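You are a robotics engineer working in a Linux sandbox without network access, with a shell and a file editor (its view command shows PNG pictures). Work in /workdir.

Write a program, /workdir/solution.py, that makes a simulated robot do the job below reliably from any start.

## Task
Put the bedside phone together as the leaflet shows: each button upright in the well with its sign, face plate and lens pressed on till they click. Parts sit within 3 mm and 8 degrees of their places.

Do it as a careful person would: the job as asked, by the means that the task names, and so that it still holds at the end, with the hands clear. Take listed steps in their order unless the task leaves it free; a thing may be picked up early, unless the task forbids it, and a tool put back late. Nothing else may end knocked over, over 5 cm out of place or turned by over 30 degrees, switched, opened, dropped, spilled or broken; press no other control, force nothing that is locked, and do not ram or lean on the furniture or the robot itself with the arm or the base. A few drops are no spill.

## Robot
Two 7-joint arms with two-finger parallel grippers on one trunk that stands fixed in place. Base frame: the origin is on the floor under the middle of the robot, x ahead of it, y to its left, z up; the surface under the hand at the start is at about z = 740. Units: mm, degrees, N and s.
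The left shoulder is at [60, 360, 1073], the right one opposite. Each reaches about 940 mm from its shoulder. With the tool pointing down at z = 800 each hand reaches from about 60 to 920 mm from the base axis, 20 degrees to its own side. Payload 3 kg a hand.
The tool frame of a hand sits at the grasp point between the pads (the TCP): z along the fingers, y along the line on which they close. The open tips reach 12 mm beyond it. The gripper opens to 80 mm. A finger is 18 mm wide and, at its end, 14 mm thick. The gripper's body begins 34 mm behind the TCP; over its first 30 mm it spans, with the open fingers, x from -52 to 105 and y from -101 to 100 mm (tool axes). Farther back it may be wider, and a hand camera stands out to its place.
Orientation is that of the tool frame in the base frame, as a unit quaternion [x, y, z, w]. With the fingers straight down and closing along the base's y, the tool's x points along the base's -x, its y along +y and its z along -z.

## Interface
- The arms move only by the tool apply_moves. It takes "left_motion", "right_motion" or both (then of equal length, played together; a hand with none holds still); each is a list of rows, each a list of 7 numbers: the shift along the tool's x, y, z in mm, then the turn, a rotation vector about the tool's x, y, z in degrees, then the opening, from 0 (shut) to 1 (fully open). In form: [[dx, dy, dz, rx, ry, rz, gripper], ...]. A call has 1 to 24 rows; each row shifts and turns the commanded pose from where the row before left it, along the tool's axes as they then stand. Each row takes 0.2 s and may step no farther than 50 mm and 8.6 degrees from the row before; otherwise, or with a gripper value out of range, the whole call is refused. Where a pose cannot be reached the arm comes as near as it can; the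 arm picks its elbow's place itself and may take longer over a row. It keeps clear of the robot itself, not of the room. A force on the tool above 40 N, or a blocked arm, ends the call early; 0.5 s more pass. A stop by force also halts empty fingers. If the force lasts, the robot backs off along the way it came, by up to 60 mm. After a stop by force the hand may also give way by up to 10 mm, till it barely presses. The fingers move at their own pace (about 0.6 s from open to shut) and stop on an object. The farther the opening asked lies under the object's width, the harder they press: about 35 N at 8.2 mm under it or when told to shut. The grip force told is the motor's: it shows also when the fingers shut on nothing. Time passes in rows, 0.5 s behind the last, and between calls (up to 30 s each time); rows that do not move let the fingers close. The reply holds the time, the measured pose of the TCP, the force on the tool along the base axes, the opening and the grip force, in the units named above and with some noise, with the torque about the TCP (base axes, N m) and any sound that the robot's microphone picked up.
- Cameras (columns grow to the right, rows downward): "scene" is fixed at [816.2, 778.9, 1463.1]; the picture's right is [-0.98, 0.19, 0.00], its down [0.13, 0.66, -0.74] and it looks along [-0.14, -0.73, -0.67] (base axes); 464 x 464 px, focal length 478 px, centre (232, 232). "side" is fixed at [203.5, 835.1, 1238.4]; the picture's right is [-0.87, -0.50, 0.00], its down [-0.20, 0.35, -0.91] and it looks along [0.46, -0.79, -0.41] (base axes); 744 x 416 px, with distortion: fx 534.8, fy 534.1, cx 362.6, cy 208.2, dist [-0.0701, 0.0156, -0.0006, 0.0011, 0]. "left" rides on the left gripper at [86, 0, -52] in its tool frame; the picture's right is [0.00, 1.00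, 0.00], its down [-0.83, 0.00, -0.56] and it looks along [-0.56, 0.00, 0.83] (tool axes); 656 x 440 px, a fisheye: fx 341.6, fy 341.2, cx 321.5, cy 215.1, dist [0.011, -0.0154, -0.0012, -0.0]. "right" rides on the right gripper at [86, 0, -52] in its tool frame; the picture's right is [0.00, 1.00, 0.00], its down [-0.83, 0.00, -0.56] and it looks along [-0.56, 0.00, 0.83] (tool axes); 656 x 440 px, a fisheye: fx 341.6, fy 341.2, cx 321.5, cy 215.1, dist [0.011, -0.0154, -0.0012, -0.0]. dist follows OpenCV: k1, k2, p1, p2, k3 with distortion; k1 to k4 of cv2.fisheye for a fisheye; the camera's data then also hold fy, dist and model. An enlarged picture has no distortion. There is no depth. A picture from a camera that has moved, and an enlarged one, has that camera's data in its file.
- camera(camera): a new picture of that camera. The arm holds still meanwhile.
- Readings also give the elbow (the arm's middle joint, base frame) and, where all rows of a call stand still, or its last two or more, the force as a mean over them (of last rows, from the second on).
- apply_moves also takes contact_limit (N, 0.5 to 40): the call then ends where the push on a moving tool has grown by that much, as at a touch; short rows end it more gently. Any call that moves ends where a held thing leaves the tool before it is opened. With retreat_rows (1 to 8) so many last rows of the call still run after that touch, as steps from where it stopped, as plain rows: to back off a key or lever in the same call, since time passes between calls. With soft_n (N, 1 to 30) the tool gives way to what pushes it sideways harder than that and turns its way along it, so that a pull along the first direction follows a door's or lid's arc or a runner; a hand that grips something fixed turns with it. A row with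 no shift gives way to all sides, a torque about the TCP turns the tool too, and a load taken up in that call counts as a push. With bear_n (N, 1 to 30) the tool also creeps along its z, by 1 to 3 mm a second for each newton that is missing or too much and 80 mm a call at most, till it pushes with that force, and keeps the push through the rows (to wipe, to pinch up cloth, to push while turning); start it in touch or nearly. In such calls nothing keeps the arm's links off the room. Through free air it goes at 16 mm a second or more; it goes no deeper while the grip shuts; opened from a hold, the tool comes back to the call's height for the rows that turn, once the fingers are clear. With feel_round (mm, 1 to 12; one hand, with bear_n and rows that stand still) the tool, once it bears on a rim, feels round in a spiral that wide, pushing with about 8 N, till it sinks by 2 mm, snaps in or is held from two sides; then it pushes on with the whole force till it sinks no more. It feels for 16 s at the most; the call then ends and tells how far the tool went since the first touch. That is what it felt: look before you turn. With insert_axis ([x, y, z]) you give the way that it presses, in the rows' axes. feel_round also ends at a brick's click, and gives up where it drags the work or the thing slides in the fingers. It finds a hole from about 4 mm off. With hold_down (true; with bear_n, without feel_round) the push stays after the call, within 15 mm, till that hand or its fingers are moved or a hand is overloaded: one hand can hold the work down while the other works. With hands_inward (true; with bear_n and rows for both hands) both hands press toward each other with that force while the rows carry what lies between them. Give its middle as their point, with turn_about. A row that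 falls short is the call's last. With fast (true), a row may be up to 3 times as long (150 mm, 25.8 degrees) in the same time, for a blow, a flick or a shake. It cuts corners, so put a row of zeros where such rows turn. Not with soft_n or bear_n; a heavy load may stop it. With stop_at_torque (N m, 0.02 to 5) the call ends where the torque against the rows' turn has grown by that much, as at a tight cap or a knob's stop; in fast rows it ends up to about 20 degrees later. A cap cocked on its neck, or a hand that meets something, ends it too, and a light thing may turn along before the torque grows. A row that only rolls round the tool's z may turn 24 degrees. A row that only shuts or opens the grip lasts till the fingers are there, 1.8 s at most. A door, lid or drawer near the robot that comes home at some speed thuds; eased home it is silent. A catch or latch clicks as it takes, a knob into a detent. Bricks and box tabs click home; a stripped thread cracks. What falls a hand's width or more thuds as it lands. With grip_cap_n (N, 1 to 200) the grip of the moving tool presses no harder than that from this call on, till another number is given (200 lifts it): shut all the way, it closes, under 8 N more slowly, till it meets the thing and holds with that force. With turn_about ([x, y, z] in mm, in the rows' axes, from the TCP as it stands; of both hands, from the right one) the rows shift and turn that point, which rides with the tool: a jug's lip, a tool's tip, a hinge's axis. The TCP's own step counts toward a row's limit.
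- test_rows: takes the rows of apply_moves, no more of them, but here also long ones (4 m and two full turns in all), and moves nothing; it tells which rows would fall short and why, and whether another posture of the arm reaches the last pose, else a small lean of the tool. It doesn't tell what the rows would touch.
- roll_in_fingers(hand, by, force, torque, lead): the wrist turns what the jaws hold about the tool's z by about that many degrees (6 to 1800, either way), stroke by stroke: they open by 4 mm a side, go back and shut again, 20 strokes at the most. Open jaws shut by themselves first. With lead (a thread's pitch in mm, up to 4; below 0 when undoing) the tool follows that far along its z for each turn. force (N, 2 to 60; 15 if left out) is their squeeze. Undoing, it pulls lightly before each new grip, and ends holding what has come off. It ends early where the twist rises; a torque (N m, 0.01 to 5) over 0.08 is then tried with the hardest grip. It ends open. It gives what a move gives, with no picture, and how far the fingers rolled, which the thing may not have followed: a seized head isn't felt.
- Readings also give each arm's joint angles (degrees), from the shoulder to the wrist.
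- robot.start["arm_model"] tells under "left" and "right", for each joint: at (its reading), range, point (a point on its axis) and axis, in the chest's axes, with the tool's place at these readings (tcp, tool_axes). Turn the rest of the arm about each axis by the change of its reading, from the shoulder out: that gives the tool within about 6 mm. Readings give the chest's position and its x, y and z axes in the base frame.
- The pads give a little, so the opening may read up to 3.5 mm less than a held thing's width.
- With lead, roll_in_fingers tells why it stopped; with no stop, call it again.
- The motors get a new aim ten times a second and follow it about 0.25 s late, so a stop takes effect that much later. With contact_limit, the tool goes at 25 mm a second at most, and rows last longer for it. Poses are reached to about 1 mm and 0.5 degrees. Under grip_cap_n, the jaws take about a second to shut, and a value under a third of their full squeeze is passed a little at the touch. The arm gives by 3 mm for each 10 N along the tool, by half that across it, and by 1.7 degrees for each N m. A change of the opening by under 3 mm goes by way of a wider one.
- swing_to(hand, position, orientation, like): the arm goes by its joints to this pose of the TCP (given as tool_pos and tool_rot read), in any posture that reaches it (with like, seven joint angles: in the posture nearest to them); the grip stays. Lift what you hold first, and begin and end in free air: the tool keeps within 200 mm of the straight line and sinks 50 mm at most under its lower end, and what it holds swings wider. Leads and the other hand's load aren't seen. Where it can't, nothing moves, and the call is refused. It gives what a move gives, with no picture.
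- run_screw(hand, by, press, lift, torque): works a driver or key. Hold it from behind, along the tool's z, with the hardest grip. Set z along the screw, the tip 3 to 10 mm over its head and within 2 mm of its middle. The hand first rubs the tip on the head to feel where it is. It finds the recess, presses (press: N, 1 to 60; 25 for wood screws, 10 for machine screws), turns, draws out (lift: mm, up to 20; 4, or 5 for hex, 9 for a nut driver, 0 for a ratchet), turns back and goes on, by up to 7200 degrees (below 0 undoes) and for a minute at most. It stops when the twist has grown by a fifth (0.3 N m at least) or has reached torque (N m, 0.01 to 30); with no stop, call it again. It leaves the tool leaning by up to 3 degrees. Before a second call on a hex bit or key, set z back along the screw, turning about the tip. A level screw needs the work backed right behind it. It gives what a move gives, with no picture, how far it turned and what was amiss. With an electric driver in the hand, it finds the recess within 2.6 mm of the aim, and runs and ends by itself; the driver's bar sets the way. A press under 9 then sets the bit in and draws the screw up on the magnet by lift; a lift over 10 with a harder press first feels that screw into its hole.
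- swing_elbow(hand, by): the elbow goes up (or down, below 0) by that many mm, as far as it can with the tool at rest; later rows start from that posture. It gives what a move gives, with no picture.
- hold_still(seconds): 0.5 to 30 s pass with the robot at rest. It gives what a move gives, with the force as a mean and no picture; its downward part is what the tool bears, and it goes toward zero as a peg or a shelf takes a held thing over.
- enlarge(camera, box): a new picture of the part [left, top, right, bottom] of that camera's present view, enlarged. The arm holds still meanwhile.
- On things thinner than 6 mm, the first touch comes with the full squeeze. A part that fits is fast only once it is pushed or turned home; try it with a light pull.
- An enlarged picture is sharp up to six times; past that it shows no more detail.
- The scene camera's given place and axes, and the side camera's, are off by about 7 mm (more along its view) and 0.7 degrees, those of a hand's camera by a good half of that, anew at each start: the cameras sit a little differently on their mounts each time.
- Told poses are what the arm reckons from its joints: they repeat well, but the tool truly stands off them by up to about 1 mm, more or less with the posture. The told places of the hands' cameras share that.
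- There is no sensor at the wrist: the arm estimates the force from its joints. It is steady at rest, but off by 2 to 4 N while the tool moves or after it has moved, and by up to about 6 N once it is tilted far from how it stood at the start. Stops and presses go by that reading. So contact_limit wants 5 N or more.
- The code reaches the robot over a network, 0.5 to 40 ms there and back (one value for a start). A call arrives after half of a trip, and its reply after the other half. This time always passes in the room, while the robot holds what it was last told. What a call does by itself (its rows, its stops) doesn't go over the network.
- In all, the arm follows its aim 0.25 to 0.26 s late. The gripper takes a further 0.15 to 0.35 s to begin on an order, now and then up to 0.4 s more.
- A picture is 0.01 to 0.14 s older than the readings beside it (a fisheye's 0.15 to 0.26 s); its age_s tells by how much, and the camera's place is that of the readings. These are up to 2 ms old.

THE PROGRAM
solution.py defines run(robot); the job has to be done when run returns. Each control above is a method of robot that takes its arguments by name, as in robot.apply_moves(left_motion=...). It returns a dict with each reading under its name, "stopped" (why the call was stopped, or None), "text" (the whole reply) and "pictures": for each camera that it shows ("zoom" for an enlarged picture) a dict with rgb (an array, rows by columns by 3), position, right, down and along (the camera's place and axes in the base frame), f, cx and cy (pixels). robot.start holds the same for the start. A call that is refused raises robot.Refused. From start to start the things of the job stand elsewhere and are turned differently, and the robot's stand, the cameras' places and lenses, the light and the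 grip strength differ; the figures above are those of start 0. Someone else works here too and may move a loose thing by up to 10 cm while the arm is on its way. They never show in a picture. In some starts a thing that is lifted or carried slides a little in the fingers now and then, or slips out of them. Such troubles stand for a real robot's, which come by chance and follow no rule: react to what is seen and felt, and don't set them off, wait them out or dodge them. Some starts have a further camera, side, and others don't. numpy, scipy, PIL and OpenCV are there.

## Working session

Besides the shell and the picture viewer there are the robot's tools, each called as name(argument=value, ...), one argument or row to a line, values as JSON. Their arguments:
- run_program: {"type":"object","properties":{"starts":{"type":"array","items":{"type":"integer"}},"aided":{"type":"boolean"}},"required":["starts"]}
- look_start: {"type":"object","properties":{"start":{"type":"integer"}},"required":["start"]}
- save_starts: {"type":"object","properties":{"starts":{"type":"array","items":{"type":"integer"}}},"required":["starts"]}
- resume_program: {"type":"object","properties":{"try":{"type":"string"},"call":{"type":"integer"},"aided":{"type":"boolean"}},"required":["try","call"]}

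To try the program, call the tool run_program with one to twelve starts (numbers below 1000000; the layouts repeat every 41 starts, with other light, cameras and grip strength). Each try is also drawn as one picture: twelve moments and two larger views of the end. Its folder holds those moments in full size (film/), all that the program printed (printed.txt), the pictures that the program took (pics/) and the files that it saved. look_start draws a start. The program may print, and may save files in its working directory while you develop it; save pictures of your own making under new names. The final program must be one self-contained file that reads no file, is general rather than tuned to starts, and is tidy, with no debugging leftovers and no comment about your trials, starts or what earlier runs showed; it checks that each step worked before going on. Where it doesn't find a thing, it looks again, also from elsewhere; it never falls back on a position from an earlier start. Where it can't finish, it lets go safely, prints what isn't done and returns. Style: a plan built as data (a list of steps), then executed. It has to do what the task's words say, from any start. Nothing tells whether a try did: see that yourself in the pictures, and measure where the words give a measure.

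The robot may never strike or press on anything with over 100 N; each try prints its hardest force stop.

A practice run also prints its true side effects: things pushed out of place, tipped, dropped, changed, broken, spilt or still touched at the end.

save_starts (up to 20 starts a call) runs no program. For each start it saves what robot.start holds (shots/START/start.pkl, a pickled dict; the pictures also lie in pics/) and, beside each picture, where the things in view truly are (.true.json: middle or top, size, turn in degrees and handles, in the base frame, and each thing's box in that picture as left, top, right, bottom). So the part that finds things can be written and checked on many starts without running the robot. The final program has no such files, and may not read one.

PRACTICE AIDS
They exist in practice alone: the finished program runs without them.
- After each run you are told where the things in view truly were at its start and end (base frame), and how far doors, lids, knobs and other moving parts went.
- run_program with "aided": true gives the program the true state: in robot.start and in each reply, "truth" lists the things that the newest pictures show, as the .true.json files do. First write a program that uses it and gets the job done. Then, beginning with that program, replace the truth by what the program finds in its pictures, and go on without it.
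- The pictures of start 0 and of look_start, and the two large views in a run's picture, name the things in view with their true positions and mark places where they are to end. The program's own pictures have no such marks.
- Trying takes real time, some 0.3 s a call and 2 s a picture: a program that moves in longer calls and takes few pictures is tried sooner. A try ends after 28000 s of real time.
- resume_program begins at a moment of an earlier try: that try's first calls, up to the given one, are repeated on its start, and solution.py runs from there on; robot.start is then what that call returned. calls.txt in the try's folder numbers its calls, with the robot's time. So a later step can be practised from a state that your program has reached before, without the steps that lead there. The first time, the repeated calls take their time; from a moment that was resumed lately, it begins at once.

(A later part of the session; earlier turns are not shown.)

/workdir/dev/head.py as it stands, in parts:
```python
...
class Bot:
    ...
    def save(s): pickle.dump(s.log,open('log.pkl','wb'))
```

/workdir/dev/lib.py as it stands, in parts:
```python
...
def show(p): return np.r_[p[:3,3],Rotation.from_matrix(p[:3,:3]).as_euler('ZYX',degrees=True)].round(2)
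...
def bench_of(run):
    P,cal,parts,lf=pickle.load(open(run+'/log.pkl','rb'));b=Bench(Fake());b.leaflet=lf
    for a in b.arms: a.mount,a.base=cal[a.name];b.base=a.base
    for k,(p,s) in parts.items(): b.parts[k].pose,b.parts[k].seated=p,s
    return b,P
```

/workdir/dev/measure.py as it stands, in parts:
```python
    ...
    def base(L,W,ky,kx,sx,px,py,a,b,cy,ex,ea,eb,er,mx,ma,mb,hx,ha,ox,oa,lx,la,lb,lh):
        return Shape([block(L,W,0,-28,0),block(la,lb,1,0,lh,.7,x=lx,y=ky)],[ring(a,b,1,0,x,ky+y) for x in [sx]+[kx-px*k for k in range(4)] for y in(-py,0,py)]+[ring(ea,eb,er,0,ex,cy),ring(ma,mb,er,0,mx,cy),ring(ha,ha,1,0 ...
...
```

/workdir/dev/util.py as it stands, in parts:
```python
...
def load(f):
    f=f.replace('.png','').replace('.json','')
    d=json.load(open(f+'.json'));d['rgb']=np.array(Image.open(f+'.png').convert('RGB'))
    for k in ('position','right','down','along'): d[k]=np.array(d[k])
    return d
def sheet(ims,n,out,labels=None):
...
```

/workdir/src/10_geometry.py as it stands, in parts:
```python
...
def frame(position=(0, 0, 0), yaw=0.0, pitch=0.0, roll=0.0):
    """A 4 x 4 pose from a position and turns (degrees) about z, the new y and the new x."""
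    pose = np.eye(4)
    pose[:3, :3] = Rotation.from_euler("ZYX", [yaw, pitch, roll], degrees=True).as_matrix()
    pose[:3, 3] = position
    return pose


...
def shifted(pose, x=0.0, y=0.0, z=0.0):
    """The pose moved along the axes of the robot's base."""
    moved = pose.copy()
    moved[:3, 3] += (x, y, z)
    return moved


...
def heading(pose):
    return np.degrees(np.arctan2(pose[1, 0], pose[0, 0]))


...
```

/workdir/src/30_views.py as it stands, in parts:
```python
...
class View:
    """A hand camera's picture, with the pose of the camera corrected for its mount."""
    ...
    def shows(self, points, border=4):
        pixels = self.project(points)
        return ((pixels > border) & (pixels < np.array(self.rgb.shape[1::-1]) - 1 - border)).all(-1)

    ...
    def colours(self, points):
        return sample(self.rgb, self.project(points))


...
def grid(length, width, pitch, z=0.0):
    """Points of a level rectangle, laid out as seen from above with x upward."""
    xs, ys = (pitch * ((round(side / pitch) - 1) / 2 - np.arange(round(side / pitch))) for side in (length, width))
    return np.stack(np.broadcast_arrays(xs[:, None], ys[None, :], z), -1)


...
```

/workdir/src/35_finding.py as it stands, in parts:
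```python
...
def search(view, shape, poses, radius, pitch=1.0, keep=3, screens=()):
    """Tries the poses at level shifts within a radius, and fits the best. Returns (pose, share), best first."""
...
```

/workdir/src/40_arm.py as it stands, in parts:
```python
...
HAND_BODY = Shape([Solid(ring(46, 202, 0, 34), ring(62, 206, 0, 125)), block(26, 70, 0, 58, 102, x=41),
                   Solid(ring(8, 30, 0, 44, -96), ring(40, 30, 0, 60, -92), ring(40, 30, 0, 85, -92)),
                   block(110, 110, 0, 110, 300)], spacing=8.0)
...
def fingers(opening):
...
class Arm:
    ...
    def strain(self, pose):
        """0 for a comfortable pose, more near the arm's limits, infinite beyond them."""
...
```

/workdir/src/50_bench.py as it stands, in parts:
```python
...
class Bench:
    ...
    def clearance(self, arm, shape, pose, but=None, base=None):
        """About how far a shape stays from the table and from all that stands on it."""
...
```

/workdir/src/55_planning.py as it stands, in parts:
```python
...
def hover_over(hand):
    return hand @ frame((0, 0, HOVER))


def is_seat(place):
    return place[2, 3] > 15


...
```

run_program(
  starts=[3,4,5,7,8,11,12,15],
)

```text
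start 3: the program ran to its end; ended at 650 s after 362 calls; force stops 0; side effects: none; picture: runs/020_start3/film.png
truly, at the start (base frame, mm): one button middle [575.0, -206.0, 751.0], turned 124.0 degrees; two button middle [740.0, -47.0, 751.0], turned -169.0 degrees; three button middle [723.0, -127.0, 751.0], turned 104.0 degrees; four button middle [876.0, -130.0, 751.0], turned -33.0 degrees; five button middle [501.0, 156.0, 751.0], turned -163.0 degrees; six button middle [563.0, 118.0, 751.0], turned -79.0 degrees; seven button middle [638.0, -67.0, 751.0], turned 162.0 degrees; eight button middle [673.0, -266.0, 751.0], turned 80.0 degrees; nine button middle [517.0, 226.0, 751.0], turned 72.0 degrees; star button middle [755.0, -225.0, 751.0], turned 40.0 degrees; zero button middle [543.0, -309.0, 751.0], turned 13.0 degrees; hash button middle [503.0, -66.0, 751.0], turned -164.0 degrees; red service button middle [560.0, -120.0, 751.0], turned -16.0 degrees; green service button middle [579.0, 47.0, 751.0], turned -41.0 degrees; blue service button middle [678.0, -190.0, 751.0], turned 123.0 degrees; hook plunger middle [559.0, 157.0, 752.0], turned -29.0 degrees
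truly, at the end (base frame, mm): one button middle [723.0, 112.0, 771.0], turned -90.0 degrees; two button middle [723.0, 84.0, 771.0], turned -90.0 degrees; three button middle [724.0, 56.0, 771.0], turned -90.0 degrees; four button middle [699.0, 112.0, 771.0], turned -90.0 degrees; five button middle [700.0, 84.0, 771.0], turned -90.0 degrees; six button middle [699.0, 56.0, 771.0], turned -90.0 degrees; seven button middle [675.0, 112.0, 771.0], turned -90.0 degrees; eight button middle [675.0, 85.0, 771.0], turned -90.0 degrees; nine button middle [676.0, 56.0, 771.0], turned -90.0 degrees; star button middle [651.0, 112.0, 771.0], turned -90.0 degrees; zero button middle [651.0, 85.0, 771.0], turned -91.0 degrees; hash button middle [652.0, 56.0, 771.0], turned -90.0 degrees; red service button middle [783.0, 112.0, 771.0], turned -91.0 degrees; green service button middle [783.0, 83.0, 771.0], turned 90.0 degrees; blue service button middle [784.0, 56.0, 771.0], turned 90.0 degrees; hook plunger middle [751.0, 184.0, 770.0], turned 0.0 degrees
put button green in its well: it isn't where it was
put button 6 in its well: the fingers met something on their way down

start 4: the program ran to its end; ended at 652 s after 364 calls; force stops 0; side effects: none; picture: runs/020_start4/film.png
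truly, at the start (base frame, mm): one button middle [600.0, -121.0, 751.0], turned 21.0 degrees; two button middle [500.0, -42.0, 751.0], turned -131.0 degrees; three button middle [696.0, -275.0, 751.0], turned -96.0 degrees; four button middle [645.0, -185.0, 751.0], turned -59.0 degrees; five button middle [741.0, -174.0, 751.0], turned 155.0 degrees; six button middle [878.0, -267.0, 751.0], turned -5.0 degrees; seven button middle [757.0, -116.0, 751.0], turned 92.0 degrees; eight button middle [789.0, -179.0, 751.0], turned 75.0 degrees; nine button middle [566.0, 91.0, 751.0], turned 101.0 degrees; star button middle [670.0, -316.0, 751.0], turned 94.0 degrees; zero button middle [632.0, -396.0, 751.0], turned -157.0 degrees; hash button middle [805.0, -394.0, 751.0], turned -72.0 degrees; red service button middle [547.0, -85.0, 751.0], turned 149.0 degrees; green service button middle [537.0, -184.0, 751.0], turned -106.0 degrees; blue service button middle [624.0, -287.0, 751.0], turned -19.0 degrees; hook plunger middle [486.0, -137.0, 752.0], turned 66.0 degrees
truly, at the end (base frame, mm): one button middle [722.0, 13.0, 771.0], turned -90.0 degrees; two button middle [722.0, -15.0, 771.0], turned -90.0 degrees; three button middle [722.0, -44.0, 771.0], turned -91.0 degrees; four button middle [698.0, 12.0, 771.0], turned -90.0 degrees; five button middle [698.0, -15.0, 771.0], turned -91.0 degrees; six button middle [698.0, -43.0, 771.0], turned -90.0 degrees; seven button middle [674.0, 13.0, 771.0], turned -91.0 degrees; eight button middle [674.0, -15.0, 771.0], turned -91.0 degrees; nine button middle [674.0, -43.0, 771.0], turned -91.0 degrees; star button middle [650.0, 13.0, 771.0], turned -90.0 degrees; zero button middle [650.0, -15.0,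 771.0], turned -91.0 degrees; hash button middle [650.0, -43.0, 771.0], turned -91.0 degrees; red service button middle [782.0, 12.0, 771.0], turned -90.0 degrees; green service button middle [782.0, -16.0, 771.0], turned 90.0 degrees; blue service button middle [782.0, -44.0, 771.0], turned 90.0 degrees; hook plunger middle [750.0, 84.0, 770.0], turned 0.0 degrees

start 5: the program ran to its end; ended at 685 s after 379 calls; force stops 0; side effects: none; picture: runs/020_start5/film.png
truly, at the start (base frame, mm): one button middle [667.0, -326.0, 751.0], turned 7.0 degrees; two button middle [920.0, -243.0, 751.0], turned -72.0 degrees; three button middle [543.0, -145.0, 751.0], turned -102.0 degrees; four button middle [616.0, -113.0, 751.0], turned 34.0 degrees; five button middle [577.0, 130.0, 751.0], turned 29.0 degrees; six button middle [644.0, -260.0, 751.0], turned 32.0 degrees; seven button middle [704.0, -453.0, 751.0], turned -160.0 degrees; eight button middle [779.0, -251.0, 751.0], turned 70.0 degrees; nine button middle [790.0, -162.0, 751.0], turned -65.0 degrees; star button middle [670.0, -123.0, 751.0], turned -141.0 degrees; zero button middle [608.0, -336.0, 751.0], turned -33.0 degrees; hash button middle [609.0, -209.0, 751.0], turned 49.0 degrees; red service button middle [552.0, -61.0, 751.0], turned -77.0 degrees; green service button middle [848.0, -152.0, 751.0], turned 156.0 degrees; blue service button middle [828.0, -273.0, 751.0], turned -106.0 degrees; hook plunger middle [573.0, 266.0, 752.0], turned -25.0 degrees
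truly, at the end (base frame, mm): one button middle [773.0, 12.0, 771.0], turned -90.0 degrees; two button middle [773.0, -15.0, 771.0], turned -90.0 degrees; three button middle [772.0, -44.0, 771.0], turned -90.0 degrees; four button middle [749.0, 12.0, 771.0], turned -90.0 degrees; five button middle [748.0, -15.0, 771.0], turned -91.0 degrees; six button middle [749.0, -44.0, 771.0], turned -90.0 degrees; seven button middle [725.0, 12.0, 771.0], turned -90.0 degrees; eight button middle [724.0, -16.0, 771.0], turned -90.0 degrees; nine button middle [725.0, -44.0, 771.0], turned -90.0 degrees; star button middle [701.0, 13.0, 771.0], turned -90.0 degrees; zero button middle [701.0, -16.0, 771.0], turned -90.0 degrees; hash button middle [700.0, -44.0, 771.0], turned -90.0 degrees; red service button middle [833.0, 12.0, 771.0], turned 89.0 degrees; green service button middle [833.0, -16.0, 771.0], turned 90.0 degrees; blue service button middle [833.0, -44.0, 771.0], turned -91.0 degrees; hook plunger middle [800.0, 84.0, 770.0], turned 178.0 degrees
put button 7 in its well: stopped in row 21 (right hand): the held thing left the tool; the commanded pose is now the measured one
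put button 7 in its well: the fingers didn't get it

start 7: the program ran to its end; ended at 638 s after 352 calls; force stops 0; side effects: none; picture: runs/020_start7/film.png
truly, at the start (base frame, mm): one button middle [529.0, 12.0, 751.0], turned 9.0 degrees; two button middle [760.0, -185.0, 751.0], turned 141.0 degrees; three button middle [645.0, -8.0, 751.0], turned 7.0 degrees; four button middle [817.0, -98.0, 751.0], turned -66.0 degrees; five button middle [771.0, -124.0, 751.0], turned 175.0 degrees; six button middle [676.0, -293.0, 751.0], turned -8.0 degrees; seven button middle [636.0, -125.0, 751.0], turned 173.0 degrees; eight button middle [721.0, -133.0, 751.0], turned -34.0 degrees; nine button middle [804.0, -169.0, 751.0], turned 175.0 degrees; star button middle [631.0, -48.0, 751.0], turned -45.0 degrees; zero button middle [719.0, -282.0, 751.0], turned 105.0 degrees; hash button middle [630.0, -272.0, 751.0], turned -22.0 degrees; red service button middle [575.0, -52.0, 751.0], turned 75.0 degrees; green service button middle [582.0, 48.0, 751.0], turned -5.0 degrees; blue service button middle [685.0, -191.0, 751.0], turned 148.0 degrees; hook plunger middle [633.0, 138.0, 752.0], turned -180.0 degrees
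truly, at the end (base frame, mm): one button middle [773.0, 113.0, 771.0], turned -90.0 degrees; two button middle [773.0, 85.0, 771.0], turned -90.0 degrees; three button middle [773.0, 56.0, 771.0], turned -90.0 degrees; four button middle [749.0, 113.0, 771.0], turned -90.0 degrees; five button middle [749.0, 84.0, 771.0], turned -90.0 degrees; six button middle [749.0, 56.0, 771.0], turned -90.0 degrees; seven button middle [725.0, 112.0, 771.0], turned -90.0 degrees; eight button middle [725.0, 84.0, 771.0], turned -89.0 degrees; nine button middle [725.0, 56.0, 771.0], turned -90.0 degrees; star button middle [701.0, 112.0, 771.0], turned 90.0 degrees; zero button middle [701.0, 84.0, 771.0], turned -90.0 degrees; hash button middle [701.0, 56.0, 771.0], turned -90.0 degrees; red service button middle [833.0, 113.0, 771.0], turned -90.0 degrees; green service button middle [833.0, 85.0, 771.0], turned -90.0 degrees; blue service button middle [833.0, 57.0, 771.0], turned -90.0 degrees; hook plunger middle [799.0, 185.0, 770.0], turned 90.0 degrees

start 8: the program ran to its end; ended at 570 s after 338 calls; force stops 0; side effects: none; picture: runs/020_start8/film.png
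truly, at the start (base frame, mm): one button middle [554.0, -278.0, 751.0], turned 99.0 degrees; two button middle [637.0, -280.0, 751.0], turned -89.0 degrees; three button middle [666.0, -398.0, 751.0], turned -86.0 degrees; four button middle [776.0, -113.0, 751.0], turned -138.0 degrees; five button middle [558.0, -174.0, 751.0], turned 133.0 degrees; six button middle [697.0, -179.0, 751.0], turned 30.0 degrees; seven button middle [647.0, -63.0, 751.0], turned -169.0 degrees; eight button middle [576.0, -17.0, 751.0], turned 73.0 degrees; nine button middle [864.0, -245.0, 751.0], turned -32.0 degrees; star button middle [866.0, -181.0, 751.0], turned 13.0 degrees; zero button middle [689.0, -132.0, 751.0], turned -167.0 degrees; hash button middle [777.0, -69.0, 751.0], turned -114.0 degrees; red service button middle [847.0, -118.0, 751.0], turned -133.0 degrees; green service button middle [802.0, -274.0, 751.0], turned 132.0 degrees; blue service button middle [709.0, -355.0, 751.0], turned -19.0 degrees; hook plunger middle [614.0, -15.0, 752.0], turned -20.0 degrees
truly, at the end (base frame, mm): one button middle [771.0, 62.0, 771.0], turned -90.0 degrees; two button middle [771.0, 34.0, 771.0], turned -91.0 degrees; three button middle [771.0, 6.0, 771.0], turned -91.0 degrees; four button middle [747.0, 62.0, 771.0], turned -91.0 degrees; five button middle [747.0, 34.0, 771.0], turned -91.0 degrees; six button middle [746.0, 6.0, 771.0], turned -91.0 degrees; seven button middle [723.0, 63.0, 771.0], turned -91.0 degrees; eight button middle [723.0, 35.0, 771.0], turned -91.0 degrees; nine button middle [723.0, 6.0, 771.0], turned -91.0 degrees; star button middle [700.0, 63.0, 771.0], turned 89.0 degrees; zero button middle [698.0, 35.0, 771.0],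 turned -91.0 degrees; hash button middle [699.0, 7.0, 771.0], turned -91.0 degrees; red service button middle [832.0, 62.0, 771.0], turned -91.0 degrees; green service button middle [831.0, 34.0, 771.0], turned -91.0 degrees; blue service button middle [830.0, 5.0, 771.0], turned 89.0 degrees; hook plunger middle [614.0, -15.0, 752.0], turned -20.0 degrees
put button blue in its well: it doesn't go in
put button 9 in its well: it isn't where it was
lay the face plate on: no hand can take it there
lay the face plate on: no hand can take it there
lay the face plate on: no hand can take it there
lay the face plate on: no hand can take it there
not done: lay the face plate on
not done: press the face plate till it clicks
not done: set the lens on
not done: press the lens till it clicks
not done: put the sounder in
not done: put the plunger in
not done: lay the handset in its cradle

start 11: the program ran to its end; ended at 266 s after 171 calls; force stops 0; side effects: none; picture: runs/020_start11/film.png
truly, at the start (base frame, mm): one button middle [733.0, -212.0, 751.0], turned 83.0 degrees; two button middle [489.0, 62.0, 751.0], turned 27.0 degrees; three button middle [566.0, -54.0, 751.0], turned -98.0 degrees; four button middle [453.0, 168.0, 751.0], turned 124.0 degrees; five button middle [909.0, -151.0, 751.0], turned -129.0 degrees; six button middle [565.0, -157.0, 751.0], turned 119.0 degrees; seven button middle [547.0, -102.0, 751.0], turned 175.0 degrees; eight button middle [661.0, -56.0, 751.0], turned -94.0 degrees; nine button middle [567.0, -253.0, 751.0], turned -133.0 degrees; star button middle [537.0, 104.0, 751.0], turned 165.0 degrees; zero button middle [739.0, -12.0, 751.0], turned -68.0 degrees; hash button middle [720.0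, -157.0, 751.0], turned -123.0 degrees; red service button middle [795.0, -122.0, 751.0], turned -143.0 degrees; green service button middle [612.0, -159.0, 751.0], turned -144.0 degrees; blue service button middle [461.0, -184.0, 751.0], turned 174.0 degrees; hook plunger middle [452.0, 11.0, 752.0], turned 137.0 degrees
truly, at the end (base frame, mm): one button middle [673.0, 112.0, 771.0], turned -90.0 degrees; two button middle [673.0, 84.0, 771.0], turned -90.0 degrees; three button middle [673.0, 56.0, 771.0], turned -90.0 degrees; four button middle [649.0, 112.0, 771.0], turned -90.0 degrees; five button middle [909.0, -151.0, 751.0], turned -129.0 degrees; six button middle [565.0, -157.0, 751.0], turned 119.0 degrees; seven button middle [547.0, -102.0, 751.0], turned 175.0 degrees; eight button middle [661.0, -56.0, 751.0], turned -94.0 degrees; nine button middle [567.0, -253.0, 751.0], turned -133.0 degrees; star button middle [537.0, 104.0, 751.0], turned 165.0 degrees; zero button middle [739.0, -12.0, 751.0], turned -68.0 degrees; hash button middle [720.0, -157.0, 751.0], turned -123.0 degrees; red service button middle [733.0, 112.0, 771.0], turned -90.0 degrees; green service button middle [733.0, 85.0, 771.0], turned 91.0 degrees; blue service button middle [733.0, 56.0, 771.0], turned 90.0 degrees; hook plunger middle [452.0, 11.0, 752.0], turned 137.0 degrees
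put button red in its well: it isn't where it was
put button 5 in its well: no hand can take it there
put button 5 in its well: no hand can take it there
put button 5 in its well: no hand can take it there
put button 5 in its well: no hand can take it there
not done: put button 5 in its well
not done: put button 6 in its well
not done: put button 7 in its well
not done: put button 8 in its well
not done: put button 9 in its well
not done: put button * in its well
not done: put button 0 in its well
not done: put button # in its well
not done: lay the face plate on
not done: press the face plate till it clicks
not done: set the lens on
not done: press the lens till it clicks
not done: put the sounder in
not done: put the plunger in
not done: lay the handset in its cradle

start 12: the program ran to its end; ended at 578 s after 325 calls; force stops 0; side effects: none; picture: runs/020_start12/film.png
truly, at the start (base frame, mm): one button middle [508.0, -4.0, 751.0], turned -90.0 degrees; two button middle [695.0, -193.0, 751.0], turned 18.0 degrees; three button middle [534.0, -202.0, 751.0], turned -166.0 degrees; four button middle [453.0, -281.0, 751.0], turned 53.0 degrees; five button middle [730.0, -432.0, 751.0], turned -180.0 degrees; six button middle [612.0, -330.0, 751.0], turned 50.0 degrees; seven button middle [605.0, -279.0, 751.0], turned 104.0 degrees; eight button middle [751.0, -263.0, 751.0], turned -79.0 degrees; nine button middle [750.0, -339.0, 751.0], turned -34.0 degrees; star button middle [652.0, -225.0, 751.0], turned 19.0 degrees; zero button middle [485.0, 37.0, 751.0], turned 62.0 degrees; hash button middle [525.0, -160.0, 751.0], turned -114.0 degrees; red service button middle [543.0, -481.0, 751.0], turned 90.0 degrees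; green service button middle [517.0, -61.0, 751.0], turned -124.0 degrees; blue service button middle [580.0, -424.0, 751.0], turned -11.0 degrees; hook plunger middle [590.0, -199.0, 752.0], turned -19.0 degrees
truly, at the end (base frame, mm): one button middle [673.0, -38.0, 771.0], turned -90.0 degrees; two button middle [673.0, -66.0, 771.0], turned -90.0 degrees; three button middle [673.0, -94.0, 771.0], turned -90.0 degrees; four button middle [649.0, -38.0, 771.0], turned -90.0 degrees; five button middle [649.0, -66.0, 771.0], turned -90.0 degrees; six button middle [649.0, -94.0, 771.0], turned -90.0 degrees; seven button middle [625.0, -38.0, 771.0], turned -90.0 degrees; eight button middle [625.0, -66.0, 771.0], turned -90.0 degrees; nine button middle [625.0, -94.0, 771.0], turned -91.0 degrees; star button middle [601.0, -38.0, 771.0], turned -90.0 degrees; zero button middle [601.0, -65.0, 771.0], turned -90.0 degrees; hash button middle [601.0, -94.0, 771.0], turned -89.0 degrees; red service button middle [733.0, -38.0, 771.0], turned -90.0 degrees; green service button middle [733.0, -66.0, 771.0], turned -90.0 degrees; blue service button middle [733.0, -94.0, 771.0], turned -90.0 degrees; hook plunger middle [700.0, 34.0, 770.0], turned -90.0 degrees

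start 15: the program ran to its end; ended at 474 s after 270 calls; force stops 0; side effects: none; picture: runs/020_start15/film.png
truly, at the start (base frame, mm): one button middle [811.0, -109.0, 751.0], turned 106.0 degrees; two button middle [598.0, 267.0, 751.0], turned 43.0 degrees; three button middle [672.0, 31.0, 751.0], turned -161.0 degrees; four button middle [669.0, -180.0, 751.0], turned 171.0 degrees; five button middle [700.0, -272.0, 751.0], turned 88.0 degrees; six button middle [802.0, -325.0, 751.0], turned -97.0 degrees; seven button middle [664.0, -45.0, 751.0], turned -42.0 degrees; eight button middle [926.0, -204.0, 751.0], turned -24.0 degrees; nine button middle [663.0, 90.0, 751.0], turned 139.0 degrees; star button middle [629.0, -3.0, 751.0], turned 84.0 degrees; zero button middle [802.0, -193.0, 751.0], turned -74.0 degrees; hash button middle [612.0, -195.0, 751.0], turned -51.0 degrees; red service button middle [597.0, 138.0, 751.0], turned -166.0 degrees; green service button middle [769.0, -67.0, 751.0], turned 152.0 degrees; blue service button middle [825.0, -266.0, 751.0], turned 42.0 degrees; hook plunger middle [730.0, -112.0, 752.0], turned 43.0 degrees
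truly, at the end (base frame, mm): one button middle [811.0, -109.0, 751.0], turned 106.0 degrees; two button middle [598.0, 267.0, 751.0], turned 43.0 degrees; three button middle [600.0, 60.0, 751.0], turned 45.0 degrees; four button middle [669.0, -180.0, 751.0], turned 171.0 degrees; five button middle [700.0, -272.0, 751.0], turned 88.0 degrees; six button middle [802.0, -325.0, 751.0], turned -97.0 degrees; seven button middle [664.0, -45.0, 751.0], turned -42.0 degrees; eight button middle [926.0, -204.0, 751.0], turned -24.0 degrees; nine button middle [663.0, 90.0, 751.0], turned 139.0 degrees; star button middle [629.0, -3.0, 751.0], turned 84.0 degrees; zero button middle [802.0, -193.0, 751.0], turned -74.0 degrees; hash button middle [612.0, -195.0, 751.0], turned -51.0 degrees; red service button middle [855.0, 112.0, 771.0], turned 89.0 degrees; green service button middle [854.0, 84.0, 771.0], turned -91.0 degrees; blue service button middle [606.0, 168.0, 751.0], turned -91.0 degrees; hook plunger middle [730.0, -112.0, 752.0], turned 43.0 degrees
put button blue in its well: it doesn't go in
put button blue in its well: it doesn't go in
put button blue in its well: it doesn't go in
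put button blue in its well: it doesn't go in
not done: put button blue in its well
not done: put button 1 in its well
not done: put button 2 in its well
not done: put button 3 in its well
not done: put button 4 in its well
not done: put button 5 in its well
not done: put button 6 in its well
not done: put button 7 in its well
not done: put button 8 in its well
not done: put button 9 in its well
not done: put button * in its well
not done: put button 0 in its well
not done: put button # in its well
not done: lay the face plate on
not done: press the face plate till it clicks
not done: set the lens on
not done: press the lens till it clicks
not done: put the sounder in
not done: put the plunger in
not done: lay the handset in its cradle
```

```bash
cd /workdir && cat > dev/an.py <<'E'
import sys,re,glob
# prints only the moves of each run in which something was unusual
for run in sorted(r for a in sys.argv[1:] for r in glob.glob(a)):
    L=open(run+'/log.txt').read().split('\n');out=[];w=0
    for l in L:
        odd='!!' in l or 'untwist' in l or re.search(r"<<\d+ (?!\{'heard': 'snap'\})",l) or l.count(' held#')>1 or 'wNone' in l or 'pulled' in l
        for tag,sh,v in re.findall(r'(pick|held|base|seat)#\d+ ([.\d]+)\[([^]]*)\]',l):
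            v=[abs(float(x)) for x in v.split()]
            odd=odd or float(sh)<.48 or tag=='seat' and (max(v[:3])>2.2 or max(v[3:])>3) or tag=='held' and (max(v[:3])>3 or max(v[3:])>3)
        w+='wiggle' in l
        if odd:
            l=re.sub(r'-?0\.0\b','0',l);l=re.sub(r'([ [-])0\.',r'\1.',l);l=re.sub(r' grip [.\d]+','',l) if 'fingers' not in l else l
            l=re.sub(r'\[([^]]*)\]',lambda m:'' if len(m[1].split())==6 and all(re.fullmatch(r'-?[.\d]+',x) and abs(float(x))<1.6 for x in m[1].split()) else m[0],l)
            out.append('  '+l.replace('; the commanded pose is now the measured one','')[:520])
    print(run,f'{len(L)-3} moves, {w} wiggles');print('\n'.join(out)) if out else 0
E
python dev/an.py 'runs/020_*'
cat > dev/ends.py <<'E'
import sys,glob
from PIL import Image,ImageDraw
runs=sorted(r for a in sys.argv[1:] for r in glob.glob(a));n=min(4,len(runs));S=450
o=Image.new('RGB',(S*n,S*((len(runs)+n-1)//n)))
for k,r in enumerate(runs):
    f=sorted(glob.glob(r+'/pics/*zoom.png'),key=lambda f:int(f.split('/')[-1].split('_')[0]))[-1]
    i=Image.open(f).convert('RGB').rotate(180).resize((S,S),Image.LANCZOS).point(lambda v:255*(v/255)**.6);ImageDraw.Draw(i).text((4,4),r[5:],fill='red');o.paste(i,(k%n*S,k//n*S))
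o.save('pics/a.png')
E
python dev/ends.py runs/020_start{3,4,5,7}
```

```text
runs/020_start11 8 moves, 0 wiggles
  red @63 r [90 -20] w15 pick#0 .28[-5.4 -3.8 0 0 0 -1.8] !! it isn't where it was rebase .88
  4 @147 r [0 0] w19 pick#25 .84 held#26 .81 base#27 .94 down 0 [0 -.2 .3] seat#28 .88 !! no hand can take it there rebase .74 !! no hand can take it there rebase .75 !! no hand can take it there rebase .74 !! no hand can take it there
runs/020_start12 20 moves, 1 wiggles
  2 @115 r [0 0] w19 pick#16 .86[1.7 1.3 0 0 0 0] held#17 .74[.9 .1 1.7 .5 -5.3 0] base#18 .87 down 8.75 [.2 .5 8.7] seat#19 .81
runs/020_start15 9 moves, 5 wiggles
  3 @62 r [-45 0] w19 STAGE[-225 -60] pick#0 .90 held#1 .79 down 0 [.3 .4 .5] seat#2 .86 pulled [-24.7 .4 -.4] [5.1 -.8 1.7] follow [-24.6 0 0 0 0 -.2] rebase .81
  blue @142 l [180 30] w19 pick#17 .85[1.6 .8 -.9 0 0 -.3] held#18 .82 base#19 .67 down 7.50 [.2 -.1 8.6] wiggle [.2 0 8.7] wiggle [-.2 0 8.6] held#20 .79 base#21 .66[1.9 -.2 -.1 0 0 -.3] follow [-1.6 .5 0 0 0 -.3] down 8.00 [.1 -.2 9.0] wiggle [.1 -.1 8.9] wiggle [.2 -.1 8.9] !! it doesn't go in rebase .77
  blue @176 l [180 30] w19 pick#22 .85 held#23 .79[.2 -1.2 1.8 .3 -.3 -.4] base#24 .62 down 8.75 [.4 -.1 10.1] wiggle [0 -.1 10.1] wiggle [-.1 -.1 10.1] held#25 .79 base#26 .67 down 10.25 [.4 -.1 11.3] wiggle [.3 -.5 11.1] wiggle [-.2 .4 11.4] !! it doesn't go in rebase .78
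  blue @209 l [180 30] w19 pick#27 .84 held#28 .78[.2 -1.2 3.1 0 -.5 -.1] base#29 .66 down 10.00 [.5 .2 11.2] wiggle [.3 0 11.2] wiggle [-.1 .2 11.2] held#30 .78 base#31 .66[2.2 .3 0 0 0 -.5] follow [-1.6 .3 0 0 0 -.5] down 10.25 [.3 .2 11.4] wiggle [.1 .2 11.3] wiggle [.1 .2 11.2] !! it doesn't go in rebase .78
  blue @242 l [180 30] w19 pick#32 .85 held#33 .80[.3 -1.1 1.6 .3 -.2 -.3] base#34 .66 down 8.00 [.1 .1 9.3] wiggle [0 .1 9.2] wiggle [.1 -.1 9.2] held#35 .82 base#36 .64 down 7.50 [-.1 -.5 8.7] wiggle [-.2 -.3 8.7] wiggle [-.1 -.1 8.7] !! it doesn't go in
runs/020_start3 22 moves, 4 wiggles
  green @76 l [0 0] w19 pick#4 .32[-6.2 -4.9 -2.0 0 0 2.0] !! it isn't where it was rebase .81
  6 @179 r [0 0] w19 pick#33 .90 !! the fingers met something on their way down rebase .70
  * @244 r [0 0] w19 untwist False untwist False pick#50 .89 held#51 .80 base#52 .82 down 0 [.2 -.4 .8] seat#53 .88
runs/020_start4 22 moves, 6 wiggles
  6 @164 r [176 -20] wNone STAGE[-75 -180] pick#32 .82 down 0 [.3 -.3 0]
runs/020_start5 23 moves, 3 wiggles
  red @66 l [180 30] w19 pick#0 .86[2.1 -.4 -1.6 0 0 -.2] held#1 .65[-.5 -.5 -6.7 0 .8 .1] base#2 .73 down 0 [-.1 .1 5.8] seat#3 .84
  6 @168 r [0 0] w19 pick#32 .87 held#33 .79[-.3 .1 -3.4 .1 .8 -.1] base#34 .92 down 3.25 [.6 0 3.5] seat#35 .84
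  7 @180 r [0 0] w19 pick#36 .82 <<186 stopped in row 21 (right hand): the held thing left the tool>> !! stopped in row 21 (right hand): the held thing left the tool rebase .71
  7 @194 r [0 0] w19 pick#37 .81 grip .00 !! the fingers didn't get it rebase .71
  face plate @297 r [90 -25] w16 untwist False pick#65 .72[.6 1.4 1.6 0 0 -.3] held#66 .68 base#67 .53 down 6 [.7 -.4 5.1] seat#68 .75 <<320 {'heard': 'snap'}>> press [-.3 -.1 1.0]
  handset @362 l [180 0] w38 pick#81 .61 held#82 .69[.2 0 -4.8 .3 -.3 .3] base#83 .96 down 0 [0 -.7 5.2] wiggle [0 .3 -.6] seat#84 .62
runs/020_start7 22 moves, 1 wiggles
runs/020_start8 19 moves, 4 wiggles
  blue @118 r [180 30] w19 pick#14 .82 held#15 .76 base#16 .65 down 8.50 [.3 .1 9.4] wiggle [-.1 .3 9.7] wiggle [-.1 .3 9.6] held#17 .75 base#18 .64 down 9.00 [.2 0 9.8] wiggle [.2 0 10] wiggle [.2 .2 9.9] !! it doesn't go in rebase .67 follow [-1.8 -.4 0 0 0 -.2]
  blue @150 r [180 30] w19 pick#19 .82 held#20 .74[.3 -.1 3.5 .3 -.7 -.6] base#21 .63 down 10.00 [.3 -1.1 10.9] wiggle [.4 -.7 10.8] wiggle [-.3 0 10.7] seat#22 .89
  9 @268 r [0 -20] w19 pick#55 .31[11.6 -2.8 0 0 0 1.4] !! it isn't where it was rebase .60
  # @316 r [90 0] w15 pick#68 .90 held#69 .88 base#70 .73 down 7.00 [-.3 -.1 7.1] seat#71 .87 !! no hand can take it there rebase .57 follow [-.7 -2.4 0 0 0 -.4] !! no hand can take it there rebase .58 !! no hand can take it there rebase .58 !! no hand can take it there
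```

View /workdir/pics/a.png

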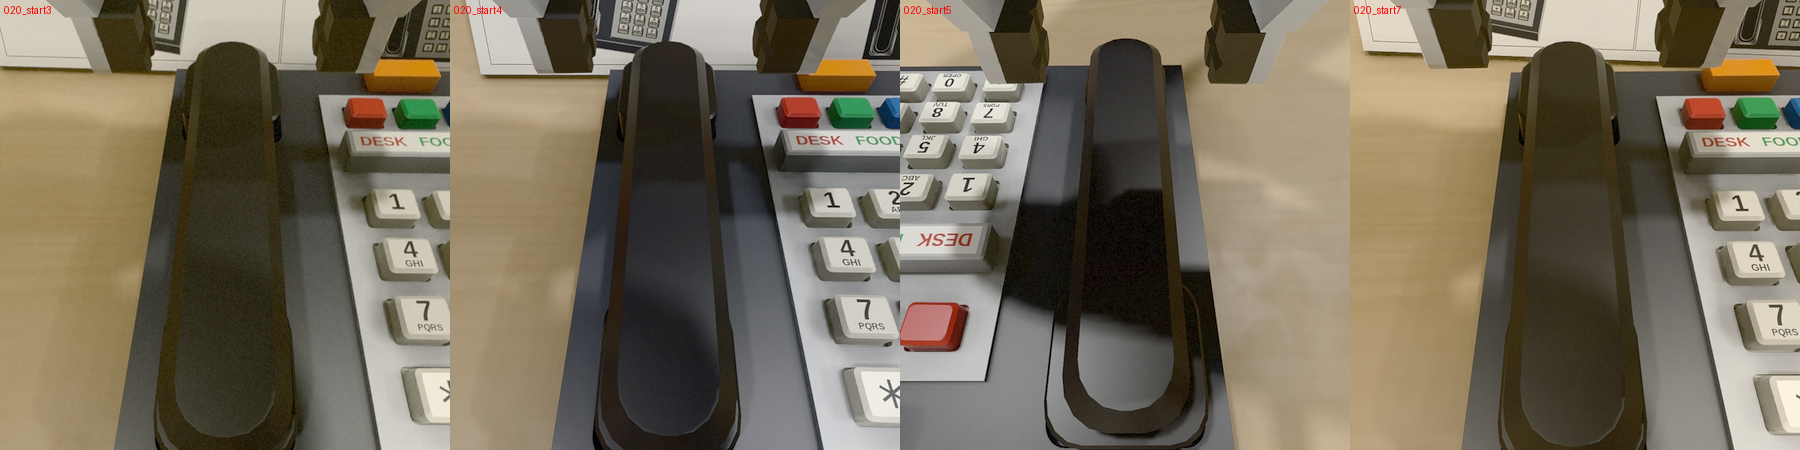

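```bash
cd /workdir && cat > dev/s2.py <<'E'
from lib import *
for s in (3,5):
    J=pickle.load(open(f'runs/020_start{s}/calls.pkl','rb'));J=[j for j in J if j[1] in('apply_moves','swing_to')]
    k=[i for i,j in enumerate(J) if j[1]=='swing_to']
    for n,c,r in J[k[0]-6:k[-1]+2]: print(n,c[:5],np.round(r['right_joint angles']).astype(int),np.round(r['right_tool_pos']).astype(int))
for s,n in((8,'face plate'),(11,'5')):
    b,_=bench_of(f'runs/020_start{s}');p=b.parts[n];print(s,show(p.pose),'leaflet',show(b.leaflet))
    for where,pl in(('pick',inv(b.base)@p.pose),('seat',frame(p.seat))):
        L=[]
        for g in (grips_on if s==8 else scoops_on)(p.kind,b.arms):
            h=shifted(g.arm.base@pl@g.hand,z=6*is_seat(pl));st=max(g.arm.strain(h),g.arm.strain(hover_over(h)))
            if st<9 and (c:=min(b.clearance(g.arm,HAND_BODY,q,p) for q in(h,hover_over(h))))>(-99 if s==8 else -3): L.append(f"{g.arm.name[0]}{heading(h):.0f}/{show(h)[4]:.0f}:{st:.1f},{b.clearance(g.arm,fingers(round(g.gape)),h,p):.0f},{c:.1f}")
        if where=='pick' or s==8: print(' ',where,' '.join(L))
E
python dev/s2.py; python - <<'E'
import glob
from PIL import Image
Image.open(glob.glob('/workdir/shots/8/pics/*scene.png')[0]).resize((600,600)).save('/workdir/pics/a.png')
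E
```

```text
240 apply [ 42 -20 -70 134 -23  56 -13] [ 482 -600 1019]
241 apply [ 42 -20 -70 134 -23  56 -13] [ 482 -600 1019]
242 apply [ 42 -20 -70 134 -23  56 -13] [ 482 -600 1019]
243 apply [ 42 -20 -70 134 -23  56 -13] [ 482 -600 1019]
245 apply [ 42 -20 -70 134 -23  56 -13] [ 482 -600 1019]
246 apply [ 42 -20 -70 134 -23  56 -13] [ 482 -601 1019]
247 swing [ 42 -20 -70 134 -23  56 -13] [ 482 -600 1019]
248 apply [ 42 -20 -70 134 -23  56 -13] [ 482 -600 1019]
249 apply [ 150  -65 -124   84  -58   63  -92] [ 755 -225  823]
250 apply [ 62 -18 -65 135 -20  55  10] [ 540 -400 1020]
251 swing [ -7  -8   2 135   0  52  -5] [ 540 -400 1020]
252 apply [  -3   47   17   87  -17   48 -110] [ 755 -225  825]
298 apply [ 34 -17 -63 136 -19  54 -16] [ 476 -600 1017]
299 apply [ 34 -17 -63 136 -19  54 -16] [ 476 -600 1017]
300 apply [ 151  -68 -121   82  -45   85 -144] [ 665 -213  811]
301 apply [ 151  -68 -121   82  -45   85 -144] [ 665 -213  811]
302 apply [ 64 -14 -65 136 -13  47 -23] [ 555 -368 1007]
303 apply [ 54 -14 -57 135 -14  54   5] [ 540 -401 1019]
304 swing [ -6  -8   2 135   0  52  -5] [ 540 -400 1020]
305 apply [   0   48   16   85   -7   73 -164] [ 665 -211  811]
8 [833.4  286.35 739.44  -7.46   0.     0.  ] leaflet [909.69 -16.24 739.88  -1.46   0.     0.  ]
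  pick 
  seat l-91/-10:0.7,2,46.8 l-91/-20:0.3,2,34.9 l-91/-25:0.3,2,25.4 l-91/-29:0.3,2,17.8 l-91/-32:0.3,2,12.0 r89/-29:1.1,2,34.4 r89/-32:1.0,2,34.7
11 [ 907.58 -149.74  740.19  -38.9     0.      0.  ] leaflet [830.44 119.82 740.19   2.2    0.     0.  ]
  pick r41/-29:0.8,-13,0.3 r41/-32:0.6,-13,2.6 r51/-29:1.1,-5,8.1 r51/-32:0.9,-5,2.6
```

View /workdir/pics/a.png

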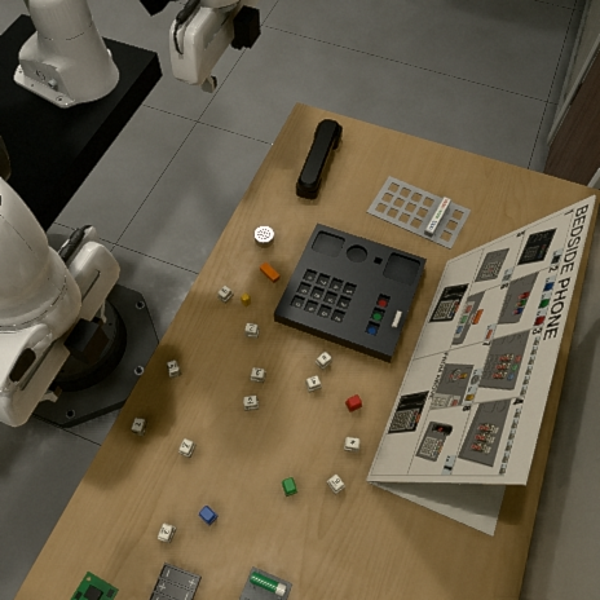

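```bash
cd /workdir && cat > dev/s2.py <<'E'
from lib import *
b,P=bench_of('runs/020_start5')
for i in(36,37,38): print(P[i][:2],show(P[i][4]))
J=pickle.load(open(f'runs/020_start5/calls.pkl','rb'))
for n,c,r in J[184:188]: print(n,r['clock'],r['right_tool_pos'],r['right_opening'],r.get('heard'))
Ls=pickle.load(open('dev/layouts.pkl','rb'));ims=[]
for s,(B,leaf,T) in Ls.items():
    v=View(pickle.load(open(f'shots/{s}/start.pkl','rb'))['pictures']['scene'])
    g=grid(560,480,2,750)+(700,B[1]+190,0);im=(255*(v.colours(g)*v.shows(g)[...,None]/255)**.7).astype(np.uint8)
    cv2.circle(im,(int((B[1]+430-360)/2),460),int(795/2),(255,0,0),1);ims.append(im)
sheet(ims,7,'pics/a.png',[str(s) for s in Ls])
E
python dev/s2.py
```

```text
('pick', '7') [ 703.22 -453.    740.04  -70.      0.      0.  ]
('pick', '7') [ 706.82 -225.29  740.04  -33.53    0.      0.  ]
('pick', '7') [ 676.17 -281.61  740.04  -34.02    0.      0.  ]
185 312.1 [703.6, -452.9, 768.0] 17.9 None
186 316.8 [719.2, -105.1, 822.6] 0.0 None
187 318.3 [719.6, -108.2, 822.6] 26.9 None
188 320.6 [720.0, -108.5, 888.3] 26.9 None
```

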